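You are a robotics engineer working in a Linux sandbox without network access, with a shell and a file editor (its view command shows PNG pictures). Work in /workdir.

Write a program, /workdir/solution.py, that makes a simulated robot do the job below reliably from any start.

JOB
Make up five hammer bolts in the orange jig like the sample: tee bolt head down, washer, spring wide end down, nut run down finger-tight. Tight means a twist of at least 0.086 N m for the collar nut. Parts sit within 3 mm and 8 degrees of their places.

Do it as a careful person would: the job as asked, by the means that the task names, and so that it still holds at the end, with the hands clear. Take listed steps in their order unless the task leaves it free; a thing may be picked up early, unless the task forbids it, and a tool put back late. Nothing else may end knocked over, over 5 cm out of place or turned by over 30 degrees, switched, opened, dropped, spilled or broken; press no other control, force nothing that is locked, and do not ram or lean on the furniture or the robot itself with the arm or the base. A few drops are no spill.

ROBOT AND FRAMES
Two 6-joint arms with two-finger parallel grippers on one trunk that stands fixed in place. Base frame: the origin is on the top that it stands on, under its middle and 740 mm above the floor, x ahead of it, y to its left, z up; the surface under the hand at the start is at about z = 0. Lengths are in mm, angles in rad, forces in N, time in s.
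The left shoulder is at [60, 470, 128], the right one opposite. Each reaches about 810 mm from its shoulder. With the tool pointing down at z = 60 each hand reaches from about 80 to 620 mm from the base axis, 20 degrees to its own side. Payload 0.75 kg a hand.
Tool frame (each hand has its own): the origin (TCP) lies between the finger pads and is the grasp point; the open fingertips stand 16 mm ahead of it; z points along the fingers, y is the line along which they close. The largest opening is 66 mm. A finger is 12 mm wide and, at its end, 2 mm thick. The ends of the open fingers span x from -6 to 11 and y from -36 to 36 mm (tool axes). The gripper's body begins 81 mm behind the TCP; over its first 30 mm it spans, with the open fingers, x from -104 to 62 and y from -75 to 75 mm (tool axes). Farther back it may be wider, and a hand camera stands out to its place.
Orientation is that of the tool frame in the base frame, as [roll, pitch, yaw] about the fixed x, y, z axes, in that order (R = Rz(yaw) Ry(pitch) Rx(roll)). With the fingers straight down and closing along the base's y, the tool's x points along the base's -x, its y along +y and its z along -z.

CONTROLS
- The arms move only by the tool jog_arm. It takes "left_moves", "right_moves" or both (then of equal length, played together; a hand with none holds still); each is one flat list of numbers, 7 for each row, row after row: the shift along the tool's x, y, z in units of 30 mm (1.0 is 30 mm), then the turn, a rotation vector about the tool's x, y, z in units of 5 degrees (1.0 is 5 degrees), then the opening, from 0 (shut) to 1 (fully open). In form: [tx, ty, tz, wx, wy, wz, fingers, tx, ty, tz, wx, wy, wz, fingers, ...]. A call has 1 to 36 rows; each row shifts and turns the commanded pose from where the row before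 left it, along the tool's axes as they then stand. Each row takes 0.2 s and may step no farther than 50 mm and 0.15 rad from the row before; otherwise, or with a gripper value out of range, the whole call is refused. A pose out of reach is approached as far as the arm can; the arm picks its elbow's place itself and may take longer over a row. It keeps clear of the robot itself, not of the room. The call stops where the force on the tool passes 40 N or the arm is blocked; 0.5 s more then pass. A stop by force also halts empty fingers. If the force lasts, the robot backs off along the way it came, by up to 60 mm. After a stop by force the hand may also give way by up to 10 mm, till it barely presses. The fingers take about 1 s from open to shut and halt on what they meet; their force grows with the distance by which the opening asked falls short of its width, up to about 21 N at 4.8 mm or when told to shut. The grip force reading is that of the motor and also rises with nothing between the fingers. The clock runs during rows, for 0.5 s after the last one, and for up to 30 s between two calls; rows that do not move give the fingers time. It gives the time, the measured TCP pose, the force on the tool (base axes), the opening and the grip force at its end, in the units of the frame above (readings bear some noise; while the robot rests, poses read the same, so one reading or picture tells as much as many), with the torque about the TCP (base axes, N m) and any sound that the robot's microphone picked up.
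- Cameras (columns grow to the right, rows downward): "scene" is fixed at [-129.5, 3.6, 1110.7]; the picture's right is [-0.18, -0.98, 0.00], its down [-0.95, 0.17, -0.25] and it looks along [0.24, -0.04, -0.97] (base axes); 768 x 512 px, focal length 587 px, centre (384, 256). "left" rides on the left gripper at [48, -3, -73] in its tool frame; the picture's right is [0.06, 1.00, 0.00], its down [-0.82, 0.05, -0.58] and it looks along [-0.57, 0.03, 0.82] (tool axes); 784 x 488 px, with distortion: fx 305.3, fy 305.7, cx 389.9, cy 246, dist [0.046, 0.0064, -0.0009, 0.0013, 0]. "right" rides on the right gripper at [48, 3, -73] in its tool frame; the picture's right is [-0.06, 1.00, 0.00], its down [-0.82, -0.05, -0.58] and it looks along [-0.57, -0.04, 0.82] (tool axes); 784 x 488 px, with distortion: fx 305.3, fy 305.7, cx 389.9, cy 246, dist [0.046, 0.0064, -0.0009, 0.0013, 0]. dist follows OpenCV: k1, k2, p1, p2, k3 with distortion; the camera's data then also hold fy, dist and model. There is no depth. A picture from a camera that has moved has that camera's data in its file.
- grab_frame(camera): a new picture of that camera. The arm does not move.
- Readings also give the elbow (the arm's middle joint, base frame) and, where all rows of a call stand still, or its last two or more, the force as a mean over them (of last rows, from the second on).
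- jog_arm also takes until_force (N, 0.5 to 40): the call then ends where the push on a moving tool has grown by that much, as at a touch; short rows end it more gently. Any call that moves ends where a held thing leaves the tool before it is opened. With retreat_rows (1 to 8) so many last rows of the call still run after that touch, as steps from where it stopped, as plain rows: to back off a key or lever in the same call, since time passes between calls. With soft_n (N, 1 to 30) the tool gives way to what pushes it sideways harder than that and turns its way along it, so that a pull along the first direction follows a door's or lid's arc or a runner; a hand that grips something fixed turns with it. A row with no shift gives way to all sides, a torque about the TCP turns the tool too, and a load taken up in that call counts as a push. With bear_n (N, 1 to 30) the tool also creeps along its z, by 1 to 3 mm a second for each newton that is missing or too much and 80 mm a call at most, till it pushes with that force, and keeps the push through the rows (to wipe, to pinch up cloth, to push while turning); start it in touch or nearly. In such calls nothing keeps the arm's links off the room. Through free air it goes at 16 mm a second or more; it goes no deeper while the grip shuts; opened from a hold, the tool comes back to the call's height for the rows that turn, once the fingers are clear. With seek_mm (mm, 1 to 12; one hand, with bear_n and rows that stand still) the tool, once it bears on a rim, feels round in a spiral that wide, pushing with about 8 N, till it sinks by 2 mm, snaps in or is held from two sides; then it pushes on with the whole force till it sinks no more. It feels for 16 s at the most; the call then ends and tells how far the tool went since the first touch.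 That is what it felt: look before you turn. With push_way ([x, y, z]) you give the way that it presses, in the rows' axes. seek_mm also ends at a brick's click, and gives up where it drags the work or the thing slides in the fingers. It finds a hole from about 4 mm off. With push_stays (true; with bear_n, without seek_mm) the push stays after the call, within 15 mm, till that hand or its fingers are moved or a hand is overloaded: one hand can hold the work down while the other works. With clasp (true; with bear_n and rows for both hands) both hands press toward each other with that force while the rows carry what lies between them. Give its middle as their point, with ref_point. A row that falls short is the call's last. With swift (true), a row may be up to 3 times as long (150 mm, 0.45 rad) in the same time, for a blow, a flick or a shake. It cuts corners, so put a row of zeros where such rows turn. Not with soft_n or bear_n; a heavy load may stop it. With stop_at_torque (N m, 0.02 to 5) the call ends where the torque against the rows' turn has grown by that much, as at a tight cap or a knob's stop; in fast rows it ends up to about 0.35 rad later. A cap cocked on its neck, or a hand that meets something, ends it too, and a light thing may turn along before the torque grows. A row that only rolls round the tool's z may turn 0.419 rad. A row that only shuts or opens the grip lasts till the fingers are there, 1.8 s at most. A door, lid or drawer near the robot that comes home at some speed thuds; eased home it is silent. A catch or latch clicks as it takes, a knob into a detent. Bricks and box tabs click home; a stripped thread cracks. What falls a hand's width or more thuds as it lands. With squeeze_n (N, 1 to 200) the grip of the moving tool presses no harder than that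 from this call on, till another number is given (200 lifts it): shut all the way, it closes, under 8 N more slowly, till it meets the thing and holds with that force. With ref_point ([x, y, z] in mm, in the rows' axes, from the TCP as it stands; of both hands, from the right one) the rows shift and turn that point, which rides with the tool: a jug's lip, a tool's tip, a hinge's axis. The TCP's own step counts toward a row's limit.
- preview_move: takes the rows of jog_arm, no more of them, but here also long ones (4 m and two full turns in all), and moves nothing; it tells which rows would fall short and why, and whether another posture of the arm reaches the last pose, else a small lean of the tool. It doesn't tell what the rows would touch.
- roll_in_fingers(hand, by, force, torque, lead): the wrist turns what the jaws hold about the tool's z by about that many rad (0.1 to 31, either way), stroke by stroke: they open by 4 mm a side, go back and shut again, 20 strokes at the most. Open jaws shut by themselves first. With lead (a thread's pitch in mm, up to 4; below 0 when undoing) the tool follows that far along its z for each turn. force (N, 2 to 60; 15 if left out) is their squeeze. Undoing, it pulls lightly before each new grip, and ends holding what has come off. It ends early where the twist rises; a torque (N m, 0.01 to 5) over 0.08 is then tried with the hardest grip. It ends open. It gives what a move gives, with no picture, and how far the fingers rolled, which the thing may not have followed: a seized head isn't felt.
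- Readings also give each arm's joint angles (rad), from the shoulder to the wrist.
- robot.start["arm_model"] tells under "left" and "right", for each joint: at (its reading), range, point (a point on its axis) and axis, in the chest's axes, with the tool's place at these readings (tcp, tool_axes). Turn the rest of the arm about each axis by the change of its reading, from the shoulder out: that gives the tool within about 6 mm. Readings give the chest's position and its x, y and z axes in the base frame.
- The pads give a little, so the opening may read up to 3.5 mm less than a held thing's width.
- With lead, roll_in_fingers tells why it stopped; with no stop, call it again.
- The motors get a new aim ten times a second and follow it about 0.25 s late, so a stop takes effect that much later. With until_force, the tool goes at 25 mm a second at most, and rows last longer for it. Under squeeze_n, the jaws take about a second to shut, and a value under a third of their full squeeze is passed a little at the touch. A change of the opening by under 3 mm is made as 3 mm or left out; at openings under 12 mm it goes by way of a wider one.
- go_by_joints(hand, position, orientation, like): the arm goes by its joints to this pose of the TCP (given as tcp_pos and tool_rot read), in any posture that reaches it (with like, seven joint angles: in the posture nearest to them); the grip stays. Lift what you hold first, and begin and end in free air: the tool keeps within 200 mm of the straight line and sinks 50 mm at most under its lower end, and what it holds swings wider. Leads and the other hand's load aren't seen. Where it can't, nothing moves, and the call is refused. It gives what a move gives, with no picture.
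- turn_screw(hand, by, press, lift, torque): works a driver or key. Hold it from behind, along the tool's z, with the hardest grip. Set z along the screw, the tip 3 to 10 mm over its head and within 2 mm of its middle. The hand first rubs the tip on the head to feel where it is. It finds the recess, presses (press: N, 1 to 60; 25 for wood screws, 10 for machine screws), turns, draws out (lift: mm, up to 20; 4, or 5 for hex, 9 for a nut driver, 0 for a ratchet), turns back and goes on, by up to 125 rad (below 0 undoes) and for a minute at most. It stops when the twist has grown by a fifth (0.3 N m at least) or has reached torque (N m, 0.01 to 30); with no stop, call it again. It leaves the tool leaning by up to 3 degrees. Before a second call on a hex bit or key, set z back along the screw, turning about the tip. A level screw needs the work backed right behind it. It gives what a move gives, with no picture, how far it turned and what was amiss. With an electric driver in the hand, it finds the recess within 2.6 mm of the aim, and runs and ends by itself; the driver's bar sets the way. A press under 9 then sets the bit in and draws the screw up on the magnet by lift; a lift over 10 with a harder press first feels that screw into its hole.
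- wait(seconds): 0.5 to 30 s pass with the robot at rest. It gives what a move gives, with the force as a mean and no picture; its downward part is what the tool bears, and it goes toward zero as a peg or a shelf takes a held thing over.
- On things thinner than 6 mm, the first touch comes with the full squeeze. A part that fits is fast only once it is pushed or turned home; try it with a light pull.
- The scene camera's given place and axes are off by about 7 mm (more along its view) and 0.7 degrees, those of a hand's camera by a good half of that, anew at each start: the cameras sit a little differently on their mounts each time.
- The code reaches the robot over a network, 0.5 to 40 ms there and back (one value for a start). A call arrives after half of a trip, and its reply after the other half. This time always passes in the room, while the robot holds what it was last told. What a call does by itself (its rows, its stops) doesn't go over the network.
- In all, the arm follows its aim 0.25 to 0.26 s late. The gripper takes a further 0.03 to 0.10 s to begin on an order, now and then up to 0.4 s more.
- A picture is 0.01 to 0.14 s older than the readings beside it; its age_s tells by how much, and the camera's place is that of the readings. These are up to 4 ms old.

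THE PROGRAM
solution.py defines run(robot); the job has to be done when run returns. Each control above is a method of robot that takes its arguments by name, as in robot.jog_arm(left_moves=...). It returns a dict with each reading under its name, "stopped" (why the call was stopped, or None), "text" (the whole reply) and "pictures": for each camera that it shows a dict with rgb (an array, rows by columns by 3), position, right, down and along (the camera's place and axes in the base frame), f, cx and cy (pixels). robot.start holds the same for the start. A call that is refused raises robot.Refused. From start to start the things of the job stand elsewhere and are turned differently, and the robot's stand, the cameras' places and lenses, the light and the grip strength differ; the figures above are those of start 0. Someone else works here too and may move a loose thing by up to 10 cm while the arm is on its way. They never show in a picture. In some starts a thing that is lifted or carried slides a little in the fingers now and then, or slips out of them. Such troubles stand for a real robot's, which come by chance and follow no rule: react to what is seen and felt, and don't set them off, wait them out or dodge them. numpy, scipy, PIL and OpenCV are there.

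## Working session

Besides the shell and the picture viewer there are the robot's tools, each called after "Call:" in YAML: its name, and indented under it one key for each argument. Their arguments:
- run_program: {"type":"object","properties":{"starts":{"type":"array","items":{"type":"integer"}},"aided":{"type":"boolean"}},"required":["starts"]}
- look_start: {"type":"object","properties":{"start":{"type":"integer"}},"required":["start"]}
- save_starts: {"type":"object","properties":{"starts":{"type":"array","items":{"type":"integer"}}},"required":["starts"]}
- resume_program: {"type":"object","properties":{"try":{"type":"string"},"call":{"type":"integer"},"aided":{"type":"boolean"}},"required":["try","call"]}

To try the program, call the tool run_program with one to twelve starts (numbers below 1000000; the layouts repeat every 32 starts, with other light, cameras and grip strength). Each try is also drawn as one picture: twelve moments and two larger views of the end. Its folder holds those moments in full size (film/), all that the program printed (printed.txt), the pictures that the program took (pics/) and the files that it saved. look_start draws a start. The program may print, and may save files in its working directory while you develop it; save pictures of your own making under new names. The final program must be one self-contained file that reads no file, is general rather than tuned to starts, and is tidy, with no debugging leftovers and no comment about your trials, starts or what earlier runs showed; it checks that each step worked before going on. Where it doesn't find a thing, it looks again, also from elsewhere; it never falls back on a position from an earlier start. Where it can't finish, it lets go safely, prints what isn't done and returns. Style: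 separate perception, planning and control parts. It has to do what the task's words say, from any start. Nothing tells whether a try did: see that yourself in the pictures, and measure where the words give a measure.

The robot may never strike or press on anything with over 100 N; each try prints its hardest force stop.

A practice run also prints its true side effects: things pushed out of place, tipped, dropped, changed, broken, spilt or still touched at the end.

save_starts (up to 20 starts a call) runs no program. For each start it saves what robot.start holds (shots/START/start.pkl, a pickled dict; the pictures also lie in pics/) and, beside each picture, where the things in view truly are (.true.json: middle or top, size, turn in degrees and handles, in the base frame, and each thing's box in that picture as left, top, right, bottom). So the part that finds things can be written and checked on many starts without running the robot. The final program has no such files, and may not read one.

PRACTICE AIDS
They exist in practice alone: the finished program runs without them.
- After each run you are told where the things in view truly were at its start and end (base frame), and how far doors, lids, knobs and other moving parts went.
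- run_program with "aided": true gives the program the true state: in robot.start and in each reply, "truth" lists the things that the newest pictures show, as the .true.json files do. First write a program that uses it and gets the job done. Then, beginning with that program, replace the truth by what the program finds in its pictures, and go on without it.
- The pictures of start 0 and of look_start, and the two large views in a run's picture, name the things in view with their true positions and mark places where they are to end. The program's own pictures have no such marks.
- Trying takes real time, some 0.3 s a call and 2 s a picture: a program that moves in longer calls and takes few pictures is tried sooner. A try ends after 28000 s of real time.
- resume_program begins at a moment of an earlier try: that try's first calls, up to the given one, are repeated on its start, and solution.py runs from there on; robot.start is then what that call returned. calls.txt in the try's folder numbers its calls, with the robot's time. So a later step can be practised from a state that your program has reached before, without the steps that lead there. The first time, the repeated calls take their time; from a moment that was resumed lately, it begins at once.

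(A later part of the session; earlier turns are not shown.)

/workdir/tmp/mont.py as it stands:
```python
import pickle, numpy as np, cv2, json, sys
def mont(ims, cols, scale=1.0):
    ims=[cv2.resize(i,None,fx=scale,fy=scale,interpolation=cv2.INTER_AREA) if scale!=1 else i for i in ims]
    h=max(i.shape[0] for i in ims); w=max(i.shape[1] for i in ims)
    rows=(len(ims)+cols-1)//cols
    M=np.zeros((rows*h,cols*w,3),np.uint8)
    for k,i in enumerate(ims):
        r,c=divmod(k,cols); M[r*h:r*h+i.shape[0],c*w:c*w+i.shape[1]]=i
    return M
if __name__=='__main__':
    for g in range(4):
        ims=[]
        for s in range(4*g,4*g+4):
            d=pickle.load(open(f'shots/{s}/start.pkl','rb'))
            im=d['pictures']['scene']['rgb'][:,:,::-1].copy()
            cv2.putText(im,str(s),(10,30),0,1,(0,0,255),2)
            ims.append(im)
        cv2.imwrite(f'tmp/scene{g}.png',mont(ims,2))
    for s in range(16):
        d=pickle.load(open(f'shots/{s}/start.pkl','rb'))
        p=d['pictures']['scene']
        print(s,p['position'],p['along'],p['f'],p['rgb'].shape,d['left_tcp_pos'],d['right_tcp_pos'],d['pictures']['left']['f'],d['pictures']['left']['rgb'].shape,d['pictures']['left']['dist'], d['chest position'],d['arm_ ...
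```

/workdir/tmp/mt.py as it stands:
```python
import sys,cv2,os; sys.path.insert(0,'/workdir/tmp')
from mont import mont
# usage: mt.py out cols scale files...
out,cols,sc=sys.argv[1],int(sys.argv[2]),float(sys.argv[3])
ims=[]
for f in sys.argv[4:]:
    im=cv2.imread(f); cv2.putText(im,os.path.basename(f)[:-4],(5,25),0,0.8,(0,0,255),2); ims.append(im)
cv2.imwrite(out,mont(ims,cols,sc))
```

View /workdir/tmp/a.png

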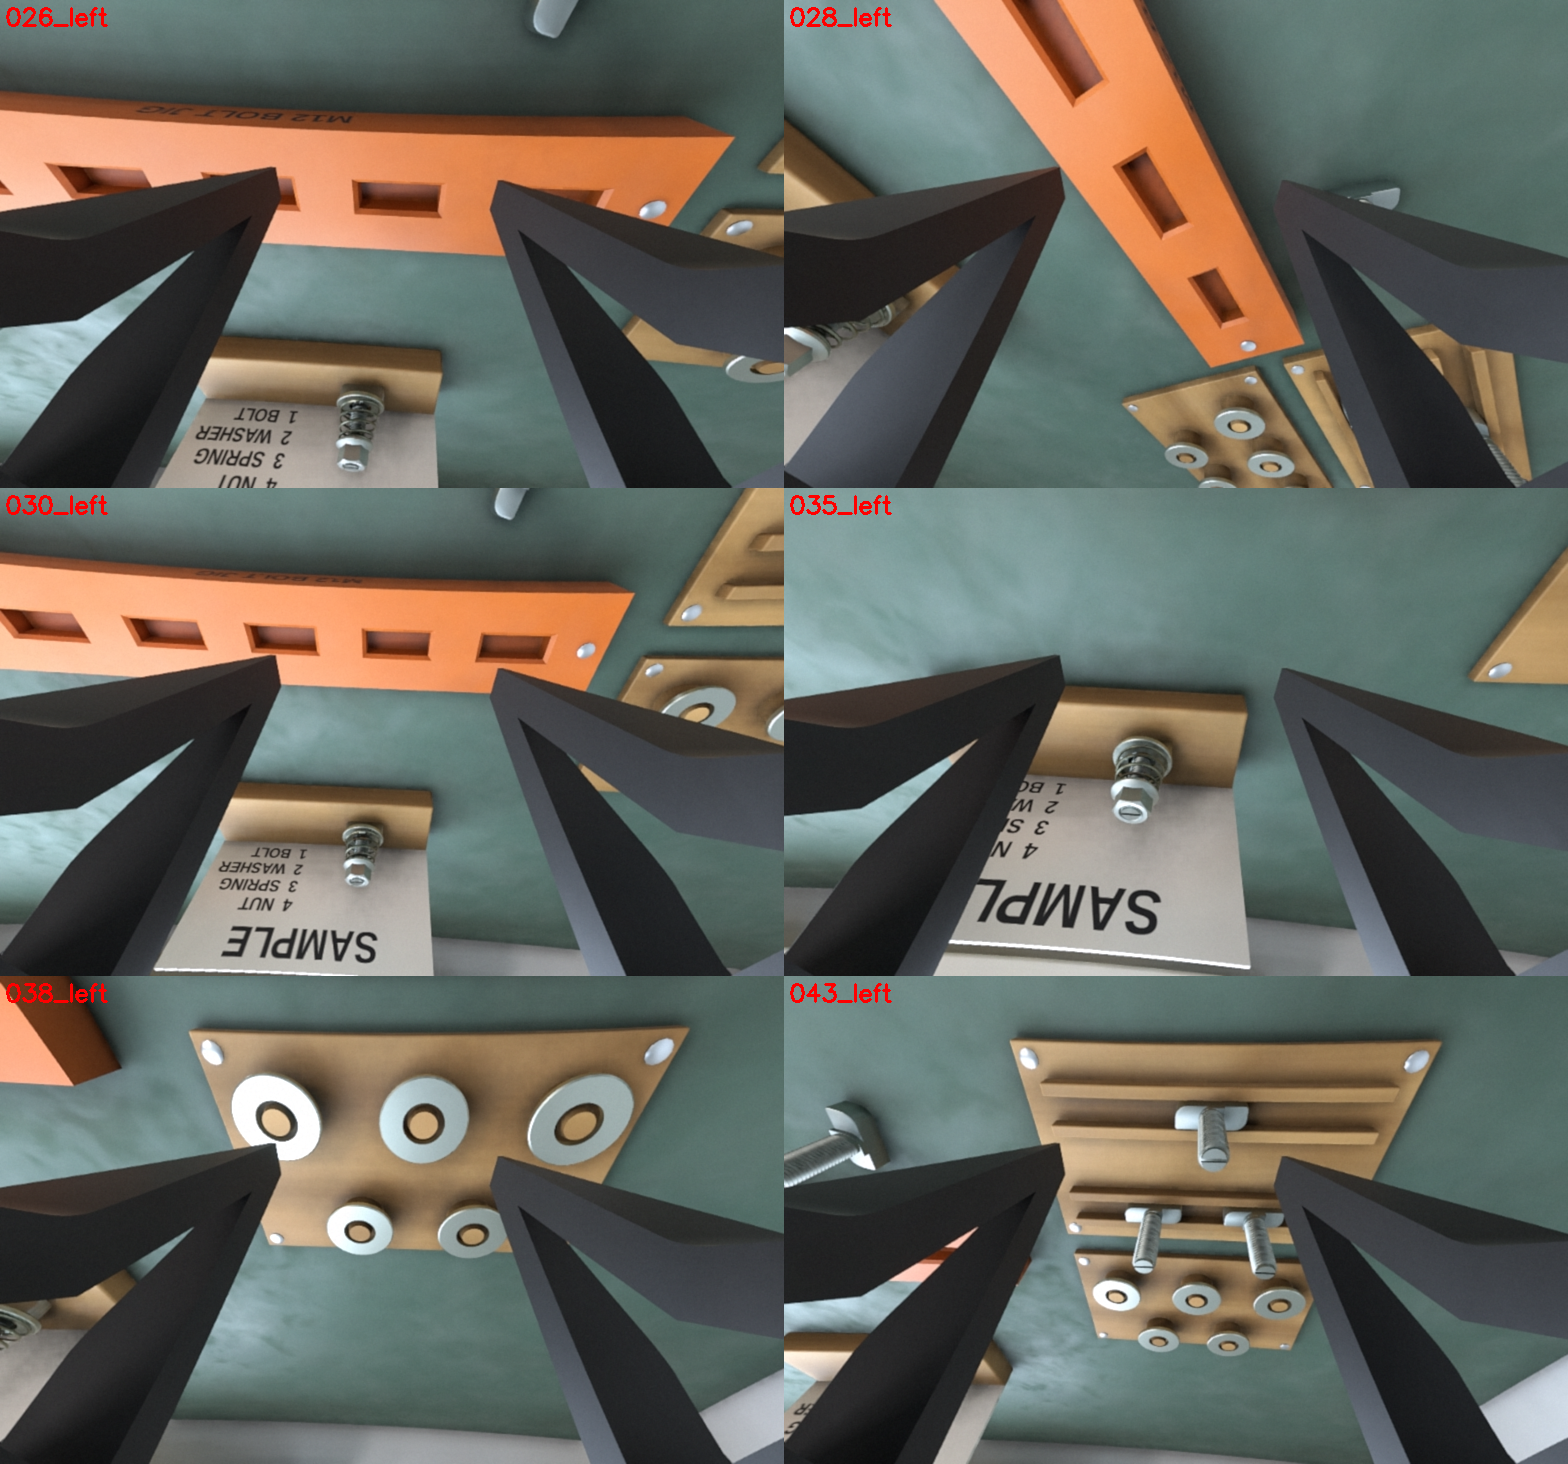

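View /workdir/tmp/b.png

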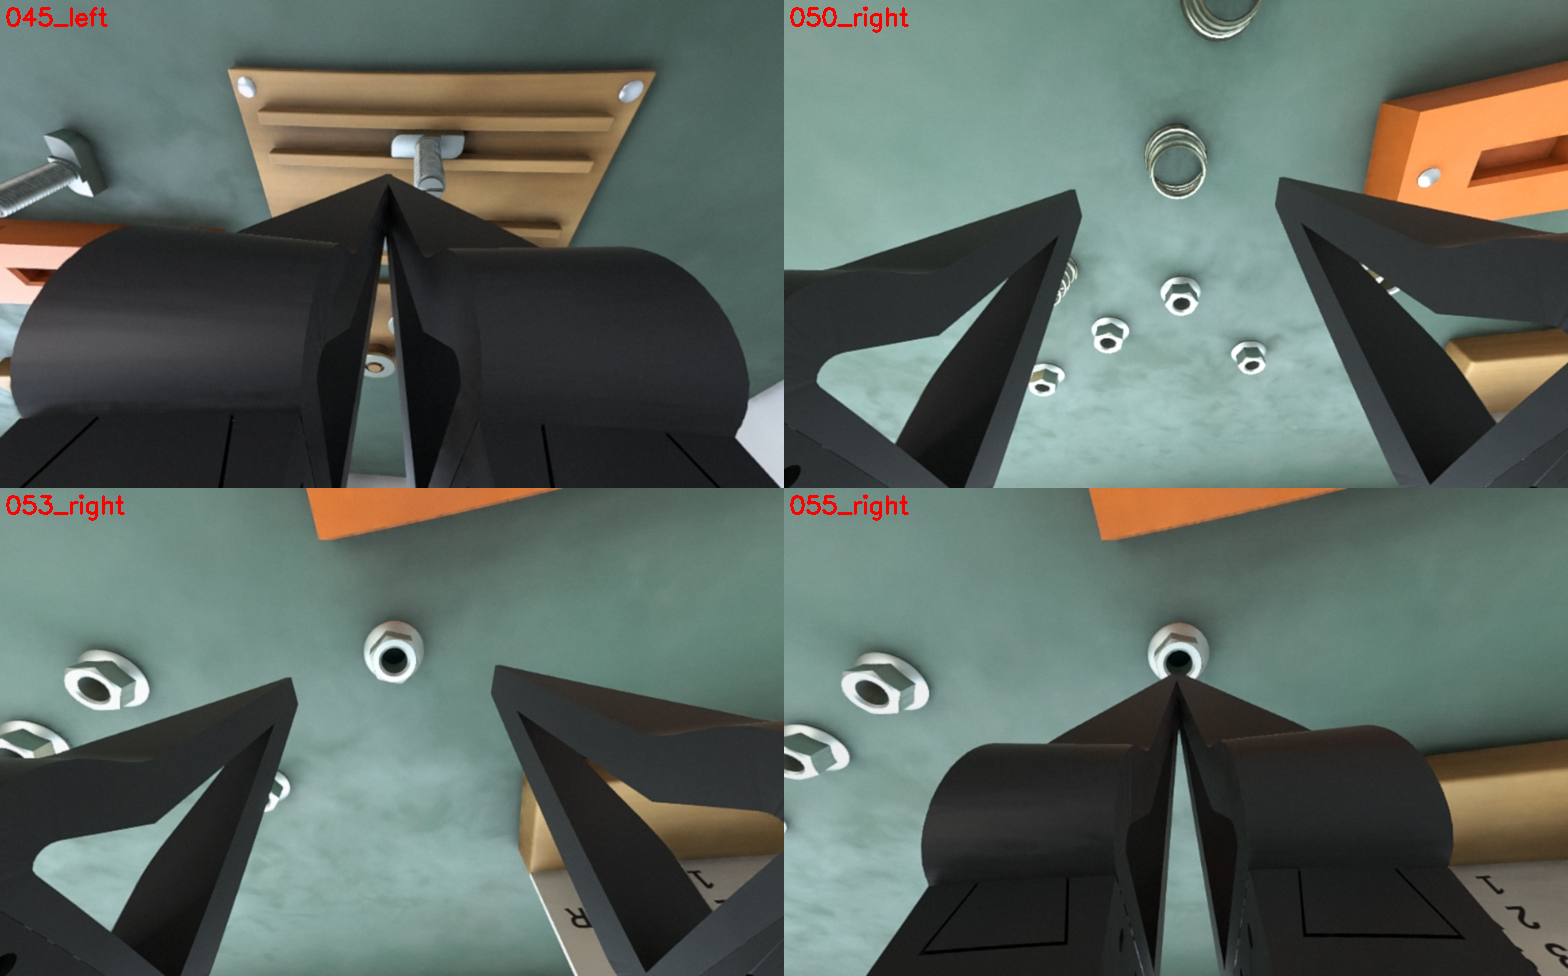

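```bash
mkdir -p /workdir/dev; cd /workdir; cat > dev/kin.py <<'EOF'
import numpy as np
from scipy.spatial.transform import Rotation as Rot
J=[0,1,3,4,5,6]
def rv(w): return Rot.from_rotvec(w).as_matrix()
def logR(R): return Rot.from_matrix(R).as_rotvec()
def T(R,p):
    M=np.eye(4);M[:3,:3]=R;M[:3,3]=p;return M
def Rz(a): return rv([0,0,np.radians(a)])
def Ry(a): return rv([0,np.radians(a),0])
def Rx(a): return rv([np.radians(a),0,0])
DOWN=np.diag([-1.,1,-1])
def ortho(R):
    u,_,v=np.linalg.svd(R);return u@v
class Kin:
    def __init__(s,start,side):
        m=start['arm_model'][side]
        s.q0=np.array(m['at'])[J]; s.pt=np.array(m['point'])[J]+[0,0,128.]
        s.ax=np.array(m['axis'])[J]; s.ax/=np.linalg.norm(s.ax,axis=1)[:,None]
        s.rng=np.array(m['range'])[J]
        s.T0=T(ortho(np.array(m['tool_axes']).T),np.array(m['tcp'])+[0,0,128.])
    def fk(s,q,jac=False):
        M=np.eye(4);A=[];P=[]
        for a,p,d in zip(s.ax,s.pt,q-s.q0):
            A.append(M[:3,:3]@a);P.append(M[:3,:3]@p+M[:3,3])
            R=rv(a*d);M=M@T(R,p-R@p)
        M=M@s.T0
        if not jac: return M
        A=np.array(A);P=np.array(P)
        return M,np.vstack([np.cross(A,M[:3,3]-P).T,A.T]),A,P
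    def ik(s,M,q):
        q=np.array(q,float)
        for i in range(50):
            N,Jm,_,_=s.fk(q,True)
            e=np.r_[M[:3,3]-N[:3,3],logR(M[:3,:3]@N[:3,:3].T)]
            d=np.linalg.solve(Jm,e); d*=min(1,0.4/max(1e-9,abs(d).max())); q+=d
            if abs(d).max()<1e-8:break
        return q
    def readq(s,o,side):
        q=np.array(o[side+'_joint angles'])[J]
        M=pose(o,side)
        N,Jm,_,_=s.fk(q,True)
        e=np.r_[M[:3,3]-N[:3,3],logR(M[:3,:3]@N[:3,:3].T)]
        W=np.array([1/.07]*3+[1/.0005]*3)
        A=np.vstack([Jm*W[:,None],np.eye(6)/.0005])
        return q+np.linalg.lstsq(A,np.r_[e*W,np.zeros(6)],rcond=None)[0]
def pose(o,side):
    return T(Rot.from_euler('xyz',o[side+'_tool_rot']).as_matrix(),o[side+'_tcp_pos'])
def campose(p):
    return T(ortho(np.array([p['right'],p['down'],p['along']]).T),p['position'])
EOF
cat > dev/drv.py <<'EOF'
import numpy as np,pickle
from kin import *
LOG=[]
class A:
    def __init__(s,robot,side):
        s.r=robot; s.side=side; s.last=robot.start; s.open=1.0
        s.k=Kin(robot.start,side); s.cmd=pose(robot.start,side); s.qc=s.k.ik(s.cmd,s.q()); s.tag=None
    def q(s): return s.k.readq(s.last,s.side)
    def pose(s): return pose(s.last,s.side)
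    def call(s,name,**k):
        o=getattr(s.r,name)(**k)
        if s.side+'_tcp_pos' in o: s.last=o
        LOG.append(dict(name=name,args=k,out=o,side=s.side,cmd=s.cmd.copy(),qc=s.qc.copy(),last={a:b for a,b in s.last.items() if a not in('pictures','text')},tag=s.tag))
        return o
    def rows(s,M,step=30,ang=0.12):
        p0,R0=s.cmd[:3,3],s.cmd[:3,:3]; p=M[:3,3]
        w=logR(R0.T@M[:3,:3])
        n=int(max(1,np.ceil(np.linalg.norm(p-p0)/step),np.ceil(np.linalg.norm(w)/ang)))
        rows=[];Rk=R0
        for i in range(n):
            rows+=list(Rk.T@(p-p0)/n/30)+list(np.degrees(w)/n/5)+[s.open]
            Rk=Rk@rv(w/n)
        s.cmd=M.copy(); s.qc=s.k.ik(M,s.qc)
        return [float(x) for x in rows]
    def goto(s,M,step=30,hold=0,**k):
        r=s.rows(M,step)+[0,0,0,0,0,0,float(s.open)]*hold
        return s.call('jog_arm',**{s.side+'_moves':r},**k)
    def gotoq(s,q,**k): return s.goto(s.k.fk(q),**k)
    def pic(s): return s.call('grab_frame',camera=s.side)
def save(robot): pickle.dump((robot.start,LOG),open('log.pkl','wb'))
EOF
cat > solution.py <<'EOF'
import sys; sys.path.insert(0,'/workdir/dev')
from drv import *
def run(robot):
    L=A(robot,'left');R=A(robot,'right')
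    R.goto(T(DOWN,[300,-300,200]))
    L.goto(T(DOWN,[300,60,120]))
    q0=L.qc.copy()
    for j,st in enumerate([.004,.005,.005,.01,.008,.01]):
        L.tag=('sweep',j)
        for k in list(range(1,7))+list(range(5,-7,-1))+list(range(-5,1)):
            q=q0.copy();q[j]+=k*st
            L.gotoq(q)
    L.tag='wait'
    for i in range(3): L.call('wait',seconds=3)
    rng=np.random.default_rng(0)
    for a in (L,R):
        a.tag='rand'
        for i in range(22):
            p=[rng.uniform(260,380),rng.uniform(-110,130),rng.uniform(100,190)]
            a.goto(T(Rz(rng.uniform(-50,50))@Rx(rng.uniform(-8,8))@Ry(rng.uniform(-8,12))@DOWN,p))
            a.pic()
        a.goto(T(DOWN,[300,300 if a is L else -300,200]))
    save(robot)
EOF
```

```text
(no output)
```

Call:
run_program:
  starts: [0]

```text
start 0: the program ran to its end; ended at 207 s after 239 calls; force stops 0; side effects: none; picture: runs/005_start0/film.png
truly, at the start (base frame, mm): tee bolt middle [91.0, 261.0, 26.0], turned -32.0 degrees; wide washer middle [350.0, 345.0, 20.0], turned -90.0 degrees; cone spring middle [172.0, -239.0, 12.0], turned -70.0 degrees; tee bolt middle [215.0, 285.0, 32.0], turned -90.0 degrees; wide washer middle [350.0, 285.0, 20.0], turned -90.0 degrees; cone spring middle [168.0, -316.0, 12.0], turned 15.0 degrees; tee bolt middle [237.0, 94.0, 26.0], turned 165.0 degrees; wide washer middle [350.0, 225.0, 20.0], turned -90.0 degrees; cone spring middle [340.0, -375.0, 12.0], turned 51.0 degrees; tee bolt middle [275.0, 315.0, 32.0], turned -90.0 degrees; wide washer middle [410.0, 315.0, 20.0], turned -90.0 degrees; cone spring middle [288.0, -289.0, 12.0], turned 147.0 degrees; tee bolt middle [275.0, 255.0, 32.0], turned -90.0 degrees; wide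 washer middle [410.0, 255.0, 20.0], turned -90.0 degrees; cone spring middle [230.0, -262.0, 12.0], turned -172.0 degrees; collar nut middle [381.0, -179.0, 7.0], turned 128.0 degrees
truly, at the end (base frame, mm): wide washer middle [350.0, 345.0, 20.0], turned -90.0 degrees; cone spring middle [172.0, -239.0, 12.0], turned -70.0 degrees; tee bolt middle [215.0, 285.0, 32.0], turned -90.0 degrees; wide washer middle [350.0, 285.0, 20.0], turned -90.0 degrees; cone spring middle [168.0, -316.0, 12.0], turned 15.0 degrees; tee bolt middle [237.0, 94.0, 26.0], turned 165.0 degrees; wide washer middle [350.0, 225.0, 20.0], turned -90.0 degrees; cone spring middle [340.0, -375.0, 12.0], turned 51.0 degrees; tee bolt middle [275.0, 315.0, 32.0], turned -90.0 degrees; wide washer middle [410.0, 315.0, 20.0], turned -90.0 degrees; cone spring middle [288.0, -289.0, 12.0], turned 147.0 degrees; tee bolt middle [275.0, 255.0, 32.0], turned -90.0 degrees; wide washer middle [410.0, 255.0, 20.0], turned -90.0 degrees; cone spring middle [230.0, -262.0, 12.0], turned -172.0 degrees; collar nut middle [381.0, -179.0, 7.0], turned 128.0 degrees; collar nut middle [374.0, -301.0, 7.0], turned 83.0 degrees
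```

```bash
cd /workdir; python3 -c "import matplotlib" ; cat > tmp/an1.py <<'EOF'
import sys; sys.path.insert(0,'/workdir/dev')
from kin import *
import pickle
np.set_printoptions(precision=1,suppress=True,linewidth=200)
st,LOG=pickle.load(open('runs/005_start0/log.pkl','rb'))
K={s:Kin(st,s) for s in('left','right')}
for j in range(6):
    E=[e for e in LOG if e['tag']==('sweep',j)]
    q0=E[-1]['qc']
    print('joint',j)
    print(' cmd ',np.array([(e['qc']-q0)[j]*1e3 for e in E]))
    print(' meas',np.array([(K['left'].readq(e['last'],'left')-q0)[j]*1e3 for e in E]))
    print(' others last',(K['left'].readq(E[-1]['last'],'left')-q0)*1e3)
for e in LOG:
    if e['tag']=='wait': print((K['left'].readq(e['last'],'left')-e['qc'])*1e3, e['last']['left_mean force'])
prev={}
for e in LOG:
    s=e['side']
    if e['tag']=='rand' and e['name']=='jog_arm':
        q=K[s].readq(e['last'],s); M=K[s].fk(np.array(e['last'][s+'_joint angles'])[J])
        if s in prev: print(s,(q-e['qc'])*1e3,np.round((e['qc']-prev[s])*1e3),(M-pose(e['last'],s))[:3,3],e['last'][s+'_wrist_force'])
    prev[s]=e['qc']
EOF
python3 tmp/an1.py
```

```text
joint 0
 cmd  [  4.   8.  12.  16.  20.  24.  20.  16.  12.   8.   4.   0.  -4.  -8. -12. -16. -20. -24. -20. -16. -12.  -8.  -4.   0.]
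 meas [ -2.2   4.    8.7  13.   17.2  19.9  20.   19.8  15.2  11.8   6.6   2.4  -0.6  -2.9  -7.7 -15.  -19.5 -21.2 -21.6 -15.9 -11.3 -11.5  -7.7  -2.2]
 others last [-2.2  3.9 -8.3 -3.6  2.5  2. ]
joint 1
 cmd  [  5.  10.  15.  20.  25.  30.  25.  20.  15.  10.   5.  -0.  -5. -10. -15. -20. -25. -30. -25. -20. -15. -10.  -5.   0.]
 meas [ 4.   3.5 11.  13.2 14.4 26.5 26.2 25.9 26.4 26.3 26.2 26.2 26.  25.2 18.2 12.   9.4  0.5  0.3 -0.   0.2 -0.6 -0.5 -0.5]
 others last [ 1.  -0.5 -0.6 -4.1  0.5  1.6]
joint 2
 cmd  [  5.  10.  15.  20.  25.  30.  25.  20.  15.  10.   5.   0.  -5. -10. -15. -20. -25. -30. -25. -20. -15. -10.  -5.   0.]
 meas [ -1.2   0.6   9.1  14.   24.7  28.6  24.1  22.3  13.1   8.1   7.7   4.7  -1.1 -10.8 -16.9 -18.3 -18.3 -19.9 -20.2 -21.7 -21.4 -19.7 -11.7  -9.3]
 others last [ 0.9  2.2 -9.3 -4.6  2.6  1.6]
joint 3
 cmd  [ 10.  20.  30.  40.  50.  60.  50.  40.  30.  20.  10.   0. -10. -20. -30. -40. -50. -60. -50. -40. -30. -20. -10.   0.]
 meas [  5.8  15.2  24.   34.4  43.9  52.9  47.   39.3  29.6  20.    9.9   1.5  -7.9 -18.1 -30.5 -38.8 -48.9 -58.9 -56.6 -51.6 -40.2 -26.6 -17.   -8.4]
 others last [ 0.8  3.7 -0.8 -8.4  1.5  1.4]
joint 4
 cmd  [  8.  16.  24.  32.  40.  48.  40.  32.  24.  16.   8.   0.  -8. -16. -24. -32. -40. -48. -40. -32. -24. -16.  -8.   0.]
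 meas [  2.3  10.2  16.9  24.5  38.1  49.4  49.4  34.9  33.3  23.   19.7   9.7  -1.4  -8.7 -24.2 -30.5 -29.7 -41.6 -44.8 -34.4 -24.1 -18.1  -8.5   2.4]
 others last [ 0.8  5.7 -3.8 -4.3  2.4  1.6]
joint 5
 cmd  [ 10.  20.  30.  40.  50.  60.  50.  40.  30.  20.  10.   0. -10. -20. -30. -40. -50. -60. -50. -40. -30. -20. -10.   0.]
 meas [  7.6  17.5  25.9  36.2  46.2  57.3  53.9  49.3  35.3  28.2  16.6   8.6  -2.5 -12.  -25.1 -28.  -39.9 -54.  -49.  -43.4 -28.  -21.1 -14.1  -0.1]
 others last [ 0.7  5.5 -0.7 -4.2 -1.  -0.1]
[ 0.9  5.7 -0.8 -5.2 -1.2  2.1] [0.09, -0.41, 0.52]
[ 0.6  5.7 -0.7 -5.2 -1.2  2. ] [0.1, -0.17, 0.4]
[ 0.6  5.8 -0.7 -5.7 -1.5  2. ] [0.2, -0.06, 0.11]
left [ -18.7  121.1 -279.1   17.7  120.8  248.3] [  51.  511. -800.  -38.  485. -790.] [ 0.1 -0.  -0. ] [1.0, -2.7, 0.0]
left [  37.9 -183.6  341.2   21.  -161.8  314.7] [ -66. -381.  498.  -80. -198. 1523.] [ 0.4 -0.1  0. ] [8.1, -12.5, 0.9]
left [-31.4 -64.4  24.7 -35.2   7.7 661.7] [   77.   445.  -773.    63.   307. -1248.] [-0.3 -0.1  0.3] [0.3, -2.1, 1.0]
left [ 102.6 -260.   548.7  -37.1 -326.5  823.3] [  12. -229.  538.   49. -304.  -65.] [ 0.7 -0.1  0. ] [4.3, -11.9, -0.8]
left [ 123.7 -478.1  883.  -116.1 -505.2  793.5] [ -90.   42. -345.  104.  227. 1435.] [-0.1  0.  -0.4] [0.7, 0.2, -6.4]
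left [  94.2 -444.5  787.3  -90.4 -383.6  849.6] [  32.   30.  176. -132. -226. -456.] [ 0.2 -0.2 -0.4] [1.4, -1.4, 4.5]
left [ 360.5 -262.2  461.8 -101.3 -190.5 1109.2] [ -84. -545.  690.   -1. -154. -715.] [ 0.1 -0.1 -0.4] [2.6, -9.7, -0.5]
left [ 126.  -430.8  763.3 -191.6 -398.8  856.6] [  78.  466. -617.   98.   69. 1008.] [ 0.1 -0.4  0.2] [-5.0, 10.1, -1.1]
left [ 333.5   -3.   123.   -62.4   28.7 1073. ] [   88.  -529.   760.  -223.  -168. -1034.] [-0.   0.1 -0.2] [2.5, -12.6, -1.4]
left [  55.  -465.3  910.6 -100.3 -383.8  812.3] [   61.   884. -1454.    21.   534.   968.] [ 0.4  0.1 -0.2] [-5.5, 16.7, -3.4]
left [  65.7 -454.3  917.7 -154.1 -552.9  758.6] [-101. -115.  331.  246. -179. -407.] [ 0.5  0.3 -0.3] [6.6, -15.4, 0.8]
left [ 318.3 -214.3  404.5   42.9 -325.2 1016.7] [-101. -652. 1081.  -88. -219. -950.] [ 0.1  0.3 -0.5] [2.6, -10.2, -1.2]
left [ 341.2 -374.9  611.7  -11.3 -451.6 1001.6] [-105.   30.  -85.   97.   42.  449.] [ 0.3  0.2 -0.1] [3.5, -10.4, 1.4]
left [ 100.6 -585.6  955.   -59.3 -540.1  771.7] [  53.  434. -800.  -17.  277.  206.] [ 0.1  0.4 -0.2] [-5.6, 9.6, -3.4]
left [ 348.2 -245.   439.8 -288.3 -226.9 1135.8] [  31. -503.  835.   -2. -541.  743.] [-0.5  0.2 -0.3] [4.7, -11.2, 1.6]
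left [ 265.2 -556.6  888.4   -4.2 -593.1  890. ] [-208.  212. -118.   70.  195. -311.] [0.1 0.1 0.2] [4.9, -8.9, -1.9]
left [ 433.7 -133.   257.2  -91.7  -96.3 1172.4] [ 270. -361.  271. -229.  -79.  212.] [ 0.3  0.1 -0. ] [-0.9, 9.9, -3.0]
left [ 305.6 -505.2  794.4  -72.2 -512.7  984.9] [-224.  297. -248.  212.   62. -743.] [-0.5  0.  -0.4] [3.4, -9.2, -0.5]
left [ 318.6  -35.3  135.4 -159.8   21.1 1083.9] [ 331. -207.  210. -257. -217. -523.] [0.3 0.4 0.2] [-0.4, 11.1, -2.6]
left [ 189.  -399.7  683.2 -128.8 -204.3  945.6] [ -96.  385. -718.  -21.  354.  -70.] [-0.3 -0.2  0.4] [-4.8, 12.2, -4.6]
left [ 179.  -284.8  510.8 -169.6 -213.3  909.8] [ 63. -34.  43.  96.  -7. 949.] [-0.2 -0.2 -0.1] [-3.1, 12.3, -2.8]
left [  23.2 -668.5 1227.   -64.4 -649.2  737.7] [ -75.  572. -800.   43.  368. -545.] [ 0.2 -0.1 -0. ] [-6.3, 11.8, -1.2]
left [ 1172.5 -1880.4  3728.8  -114.4 -1821.9  1911.5] [ -422.   280. -1500.   -25.  1162.   -68.] [-0.1 -0.3  0.1] [-0.7, 1.3, -1.9]
right [ 1.1 -1.3 -7.3 -5.7 12.2  4.2] [  376.  1111. -1417.   110.   256.   543.] [ 0.1  0.  -0.3] [-9.6, -13.8, -3.4]
right [  6.2  42.1 -27.1  -2.4  20.7  12. ] [ -35. -286.  445. -105. -242. -362.] [ 0.1  0.3 -0.2] [11.4, 15.9, 2.8]
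right [-108.2 -154.7  135.3  -37.2 -150.1  137.1] [ 188.  536. -800.   55.  533. -196.] [-0.3  0.4 -0.7] [-3.5, -5.9, 0.1]
right [  -67.8 -1183.6  2288.2   -64.  -1245.5   134.3] [ -13.  342. -841.    6.  476.  318.] [-0.4  0.2 -0. ] [6.1, 9.6, 1.2]
right [ -112.7 -1151.1  2135.7   -12.3 -1126.3   110.2] [-243. -212.  175.  -44.  -47.  756.] [-0.2  0.3 -0.3] [0.8, 1.2, -4.7]
right [-128.5 -122.5    2.   -30.5  -63.9  167.2] [ 224. -284.  800.  112. -469. -183.] [ 0.4 -0.2 -0.2] [-3.9, -6.5, 0.0]
right [-108.  -920.1 1675.4  -65.5 -874.9  279.1] [  -85.   229.  -467.  -204.    92. -1364.] [-0.1  0.   0.1] [7.7, 10.8, 1.3]
right [-139.5 -229.6  203.4  -17.1 -171.2  148. ] [  -5. -387.  800.  191. -253.   98.] [ 0.2  0.1 -0.3] [-10.2, -11.9, -5.7]
right [-106.1 -401.5  623.5  -65.4 -364.6  220.8] [ -78. -320.  618. -121. -491.  426.] [0.5 0.1 0.4] [7.0, 8.9, 0.5]
right [-118.2 -255.9  294.   -61.4 -200.1  171.4] [ 223.  420. -800.   -4.  577.  382.] [-0.3  0.5 -0. ] [-8.0, -14.0, -5.6]
right [ -95.  -484.4  716.   -10.1 -389.   202.8] [-204. -417.  550.   11.  -40. -182.] [-0.4  0.4  0.4] [5.9, 7.3, 2.3]
right [-129.5 -623.2 1008.3  -62.8 -531.2  225.5] [  66.  442. -602.  -77.  -78.  712.] [-0.1 -0.1 -0.4] [-6.8, -7.3, -1.4]
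right [-107.4 -594.8  980.9  -70.6 -544.2  140.1] [  9. -96.  -0. 190. 116. 262.] [ 0.1  0.1 -0.1] [1.0, -0.4, -5.2]
right [ -67.4 -345.6  565.5  -74.3 -326.6  303.9] [  110.  -256.   719.  -204.  -356. -1062.] [ 0.2 -0.2 -0.4] [5.3, 11.0, -0.8]
right [-107.5 -562.3  897.3  -79.9 -474.4  188.9] [-170.  104. -438.  138.  116. -233.] [-0.3  0.3  0.4] [0.0, 0.8, -5.2]
right [  -3.  -365.2  488.  -105.8 -244.4  345.4] [ 114. -504.  827. -117. -235.  339.] [-0.1  0.1  0. ] [4.4, 8.2, 0.6]
right [-112.9 -562.7  840.   -34.  -472.2  133.6] [-140.  464. -694.  183.  350.  174.] [-0.2 -0.  -0.4] [-7.6, -5.8, -4.2]
right [-101.9 -619.  1040.7  -50.5 -610.9  149. ] [ 176.  321. -441.    2.  222. -410.] [-0.2  0.4  0.2] [-6.1, -10.5, -2.7]
right [ -95.6 -393.2  569.4  -87.7 -351.4  172.9] [  52.  -62.   -0.  -33. -167.  601.] [-0.5  0.2  0.2] [-7.5, -13.8, -6.1]
right [-118.6 -392.   568.5  -71.8 -338.   205.8] [ -46.  103.   -0. -127.  -50. -689.] [0.7 0.1 0.5] [1.1, 2.4, 4.0]
right [-118.9 -498.8  826.   -87.7 -444.7  217.5] [-73. -68.  -0. -22. -65. 648.] [-0.1 -0.1 -0.2] [9.9, 13.8, 2.3]
right [-105.6 -473.1  780.   -94.2 -419.6  216.8] [ 45. -46.   0.  15.  92. 217.] [-0.   0.1 -0.8] [0.0, 0.5, -4.5]
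right [-147.6 -560.2  508.3   29.1 -129.   150.6] [ -491. -1134.  1566.    45.  -339.  -793.] [ 0.1  0.1 -0.4] [4.3, 3.8, 2.5]Traceback (most recent call last):
  File "<string>", line 1, in <module>
    import matplotlib
ModuleNotFoundError: No module named 'matplotlib'
```

```bash
cd /workdir
cat > dev/vis.py <<'EOF'
import numpy as np,cv2
from kin import *
from scipy.ndimage import map_coordinates
class Cam:
    def __init__(s,p):
        s.rgb=p['rgb']; s.fx=p['f']; s.fy=p.get('fy',p['f']); s.cx=p['cx']; s.cy=p['cy']; s.d=np.array(p.get('dist',[0]*5),float)
        s.T=campose(p); s.K=np.array([[s.fx,0,s.cx],[0,s.fy,s.cy],[0,0,1]])
    def pc(s,X):
        x=X[...,0]/X[...,2];y=X[...,1]/X[...,2];r=x*x+y*y;k1,k2,p1,p2,k3=s.d
        g=1+r*(k1+r*(k2+r*k3))
        return np.stack([s.fx*(x*g+2*p1*x*y+p2*(r+2*x*x))+s.cx,s.fy*(y*g+p1*(r+2*y*y)+2*p2*x*y)+s.cy],-1)
    def proj(s,P,M=None):
        M=s.T if M is None else M
        return s.pc((np.asarray(P,float)-M[:3,3])@M[:3,:3])
    def rays(s,uv,M=None):
        M=s.T if M is None else M
        n=cv2.undistortPointsIter(np.array(uv,float).reshape(-1,1,2),s.K,s.d,None,None,(3,30,1e-9)).reshape(-1,2)
        return np.c_[n,np.ones(len(n))]@M[:3,:3].T
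    def back(s,uv,z,M=None):
        M=s.T if M is None else M
        r=s.rays(uv,M); return M[:3,3]+r*((z-M[2,3])/r[:,2])[:,None]
def crop(rgb,x0,y0,x1,y1,k): return cv2.resize(rgb[y0:y1,x0:x1,::-1],None,fx=k,fy=k,interpolation=cv2.INTER_CUBIC)
EOF
cat > tmp/an2.py <<'EOF'
import sys; sys.path.insert(0,'/workdir/dev')
from vis import *
import pickle
np.set_printoptions(precision=1,suppress=True,linewidth=200)
LOG=pickle.load(open('runs/004_start0/log.pkl','rb'))
P=[list(o['pictures'].values())[0] for n,k,o in LOG if n=='grab_frame']
print(len(P))
c=Cam(P[4]) # 030
for z in (15,20,25):
    print(z,c.back([[635,105],[587,162],[515,162],[396,157],[282,152],[163,146],[45,138],[480,146],[555,148],[548,177],[475,174]],z).round(1).tolist())
cv2.imwrite('tmp/a.png',np.vstack([crop(P[2]['rgb'],330,150,480,240,8),crop(P[6]['rgb'],300,200,450,350,8)[:,:1200]]))
EOF
python3 tmp/an2.py
```

```text
15
15 [[277.7, 195.4, 15.0], [309.0, 184.3, 15.0], [310.8, 141.1, 15.0], [311.5, 69.2, 15.0], [312.7, 3.1, 15.0], [314.3, -60.8, 15.0], [315.3, -116.9, 15.0], [302.5, 117.7, 15.0], [301.6, 161.9, 15.0], [319.2, 164.5, 15.0], [319.4, 118.8, 15.0]]
20 [[277.0, 191.5, 20.0], [307.4, 180.7, 20.0], [309.2, 138.7, 20.0], [309.9, 68.8, 20.0], [311.1, 4.5, 20.0], [312.5, -57.6, 20.0], [313.5, -112.1, 20.0], [301.1, 115.9, 20.0], [300.2, 158.9, 20.0], [317.4, 161.5, 20.0], [317.5, 117.0, 20.0]]
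25 [[276.3, 187.6, 25.0], [305.8, 177.1, 25.0], [307.6, 136.4, 25.0], [308.2, 68.4, 25.0], [309.4, 6.0, 25.0], [310.8, -54.4, 25.0], [311.8, -107.3, 25.0], [299.7, 114.2, 25.0], [298.9, 156.0, 25.0], [315.5, 158.4, 25.0], [315.7, 115.2, 25.0]]
```

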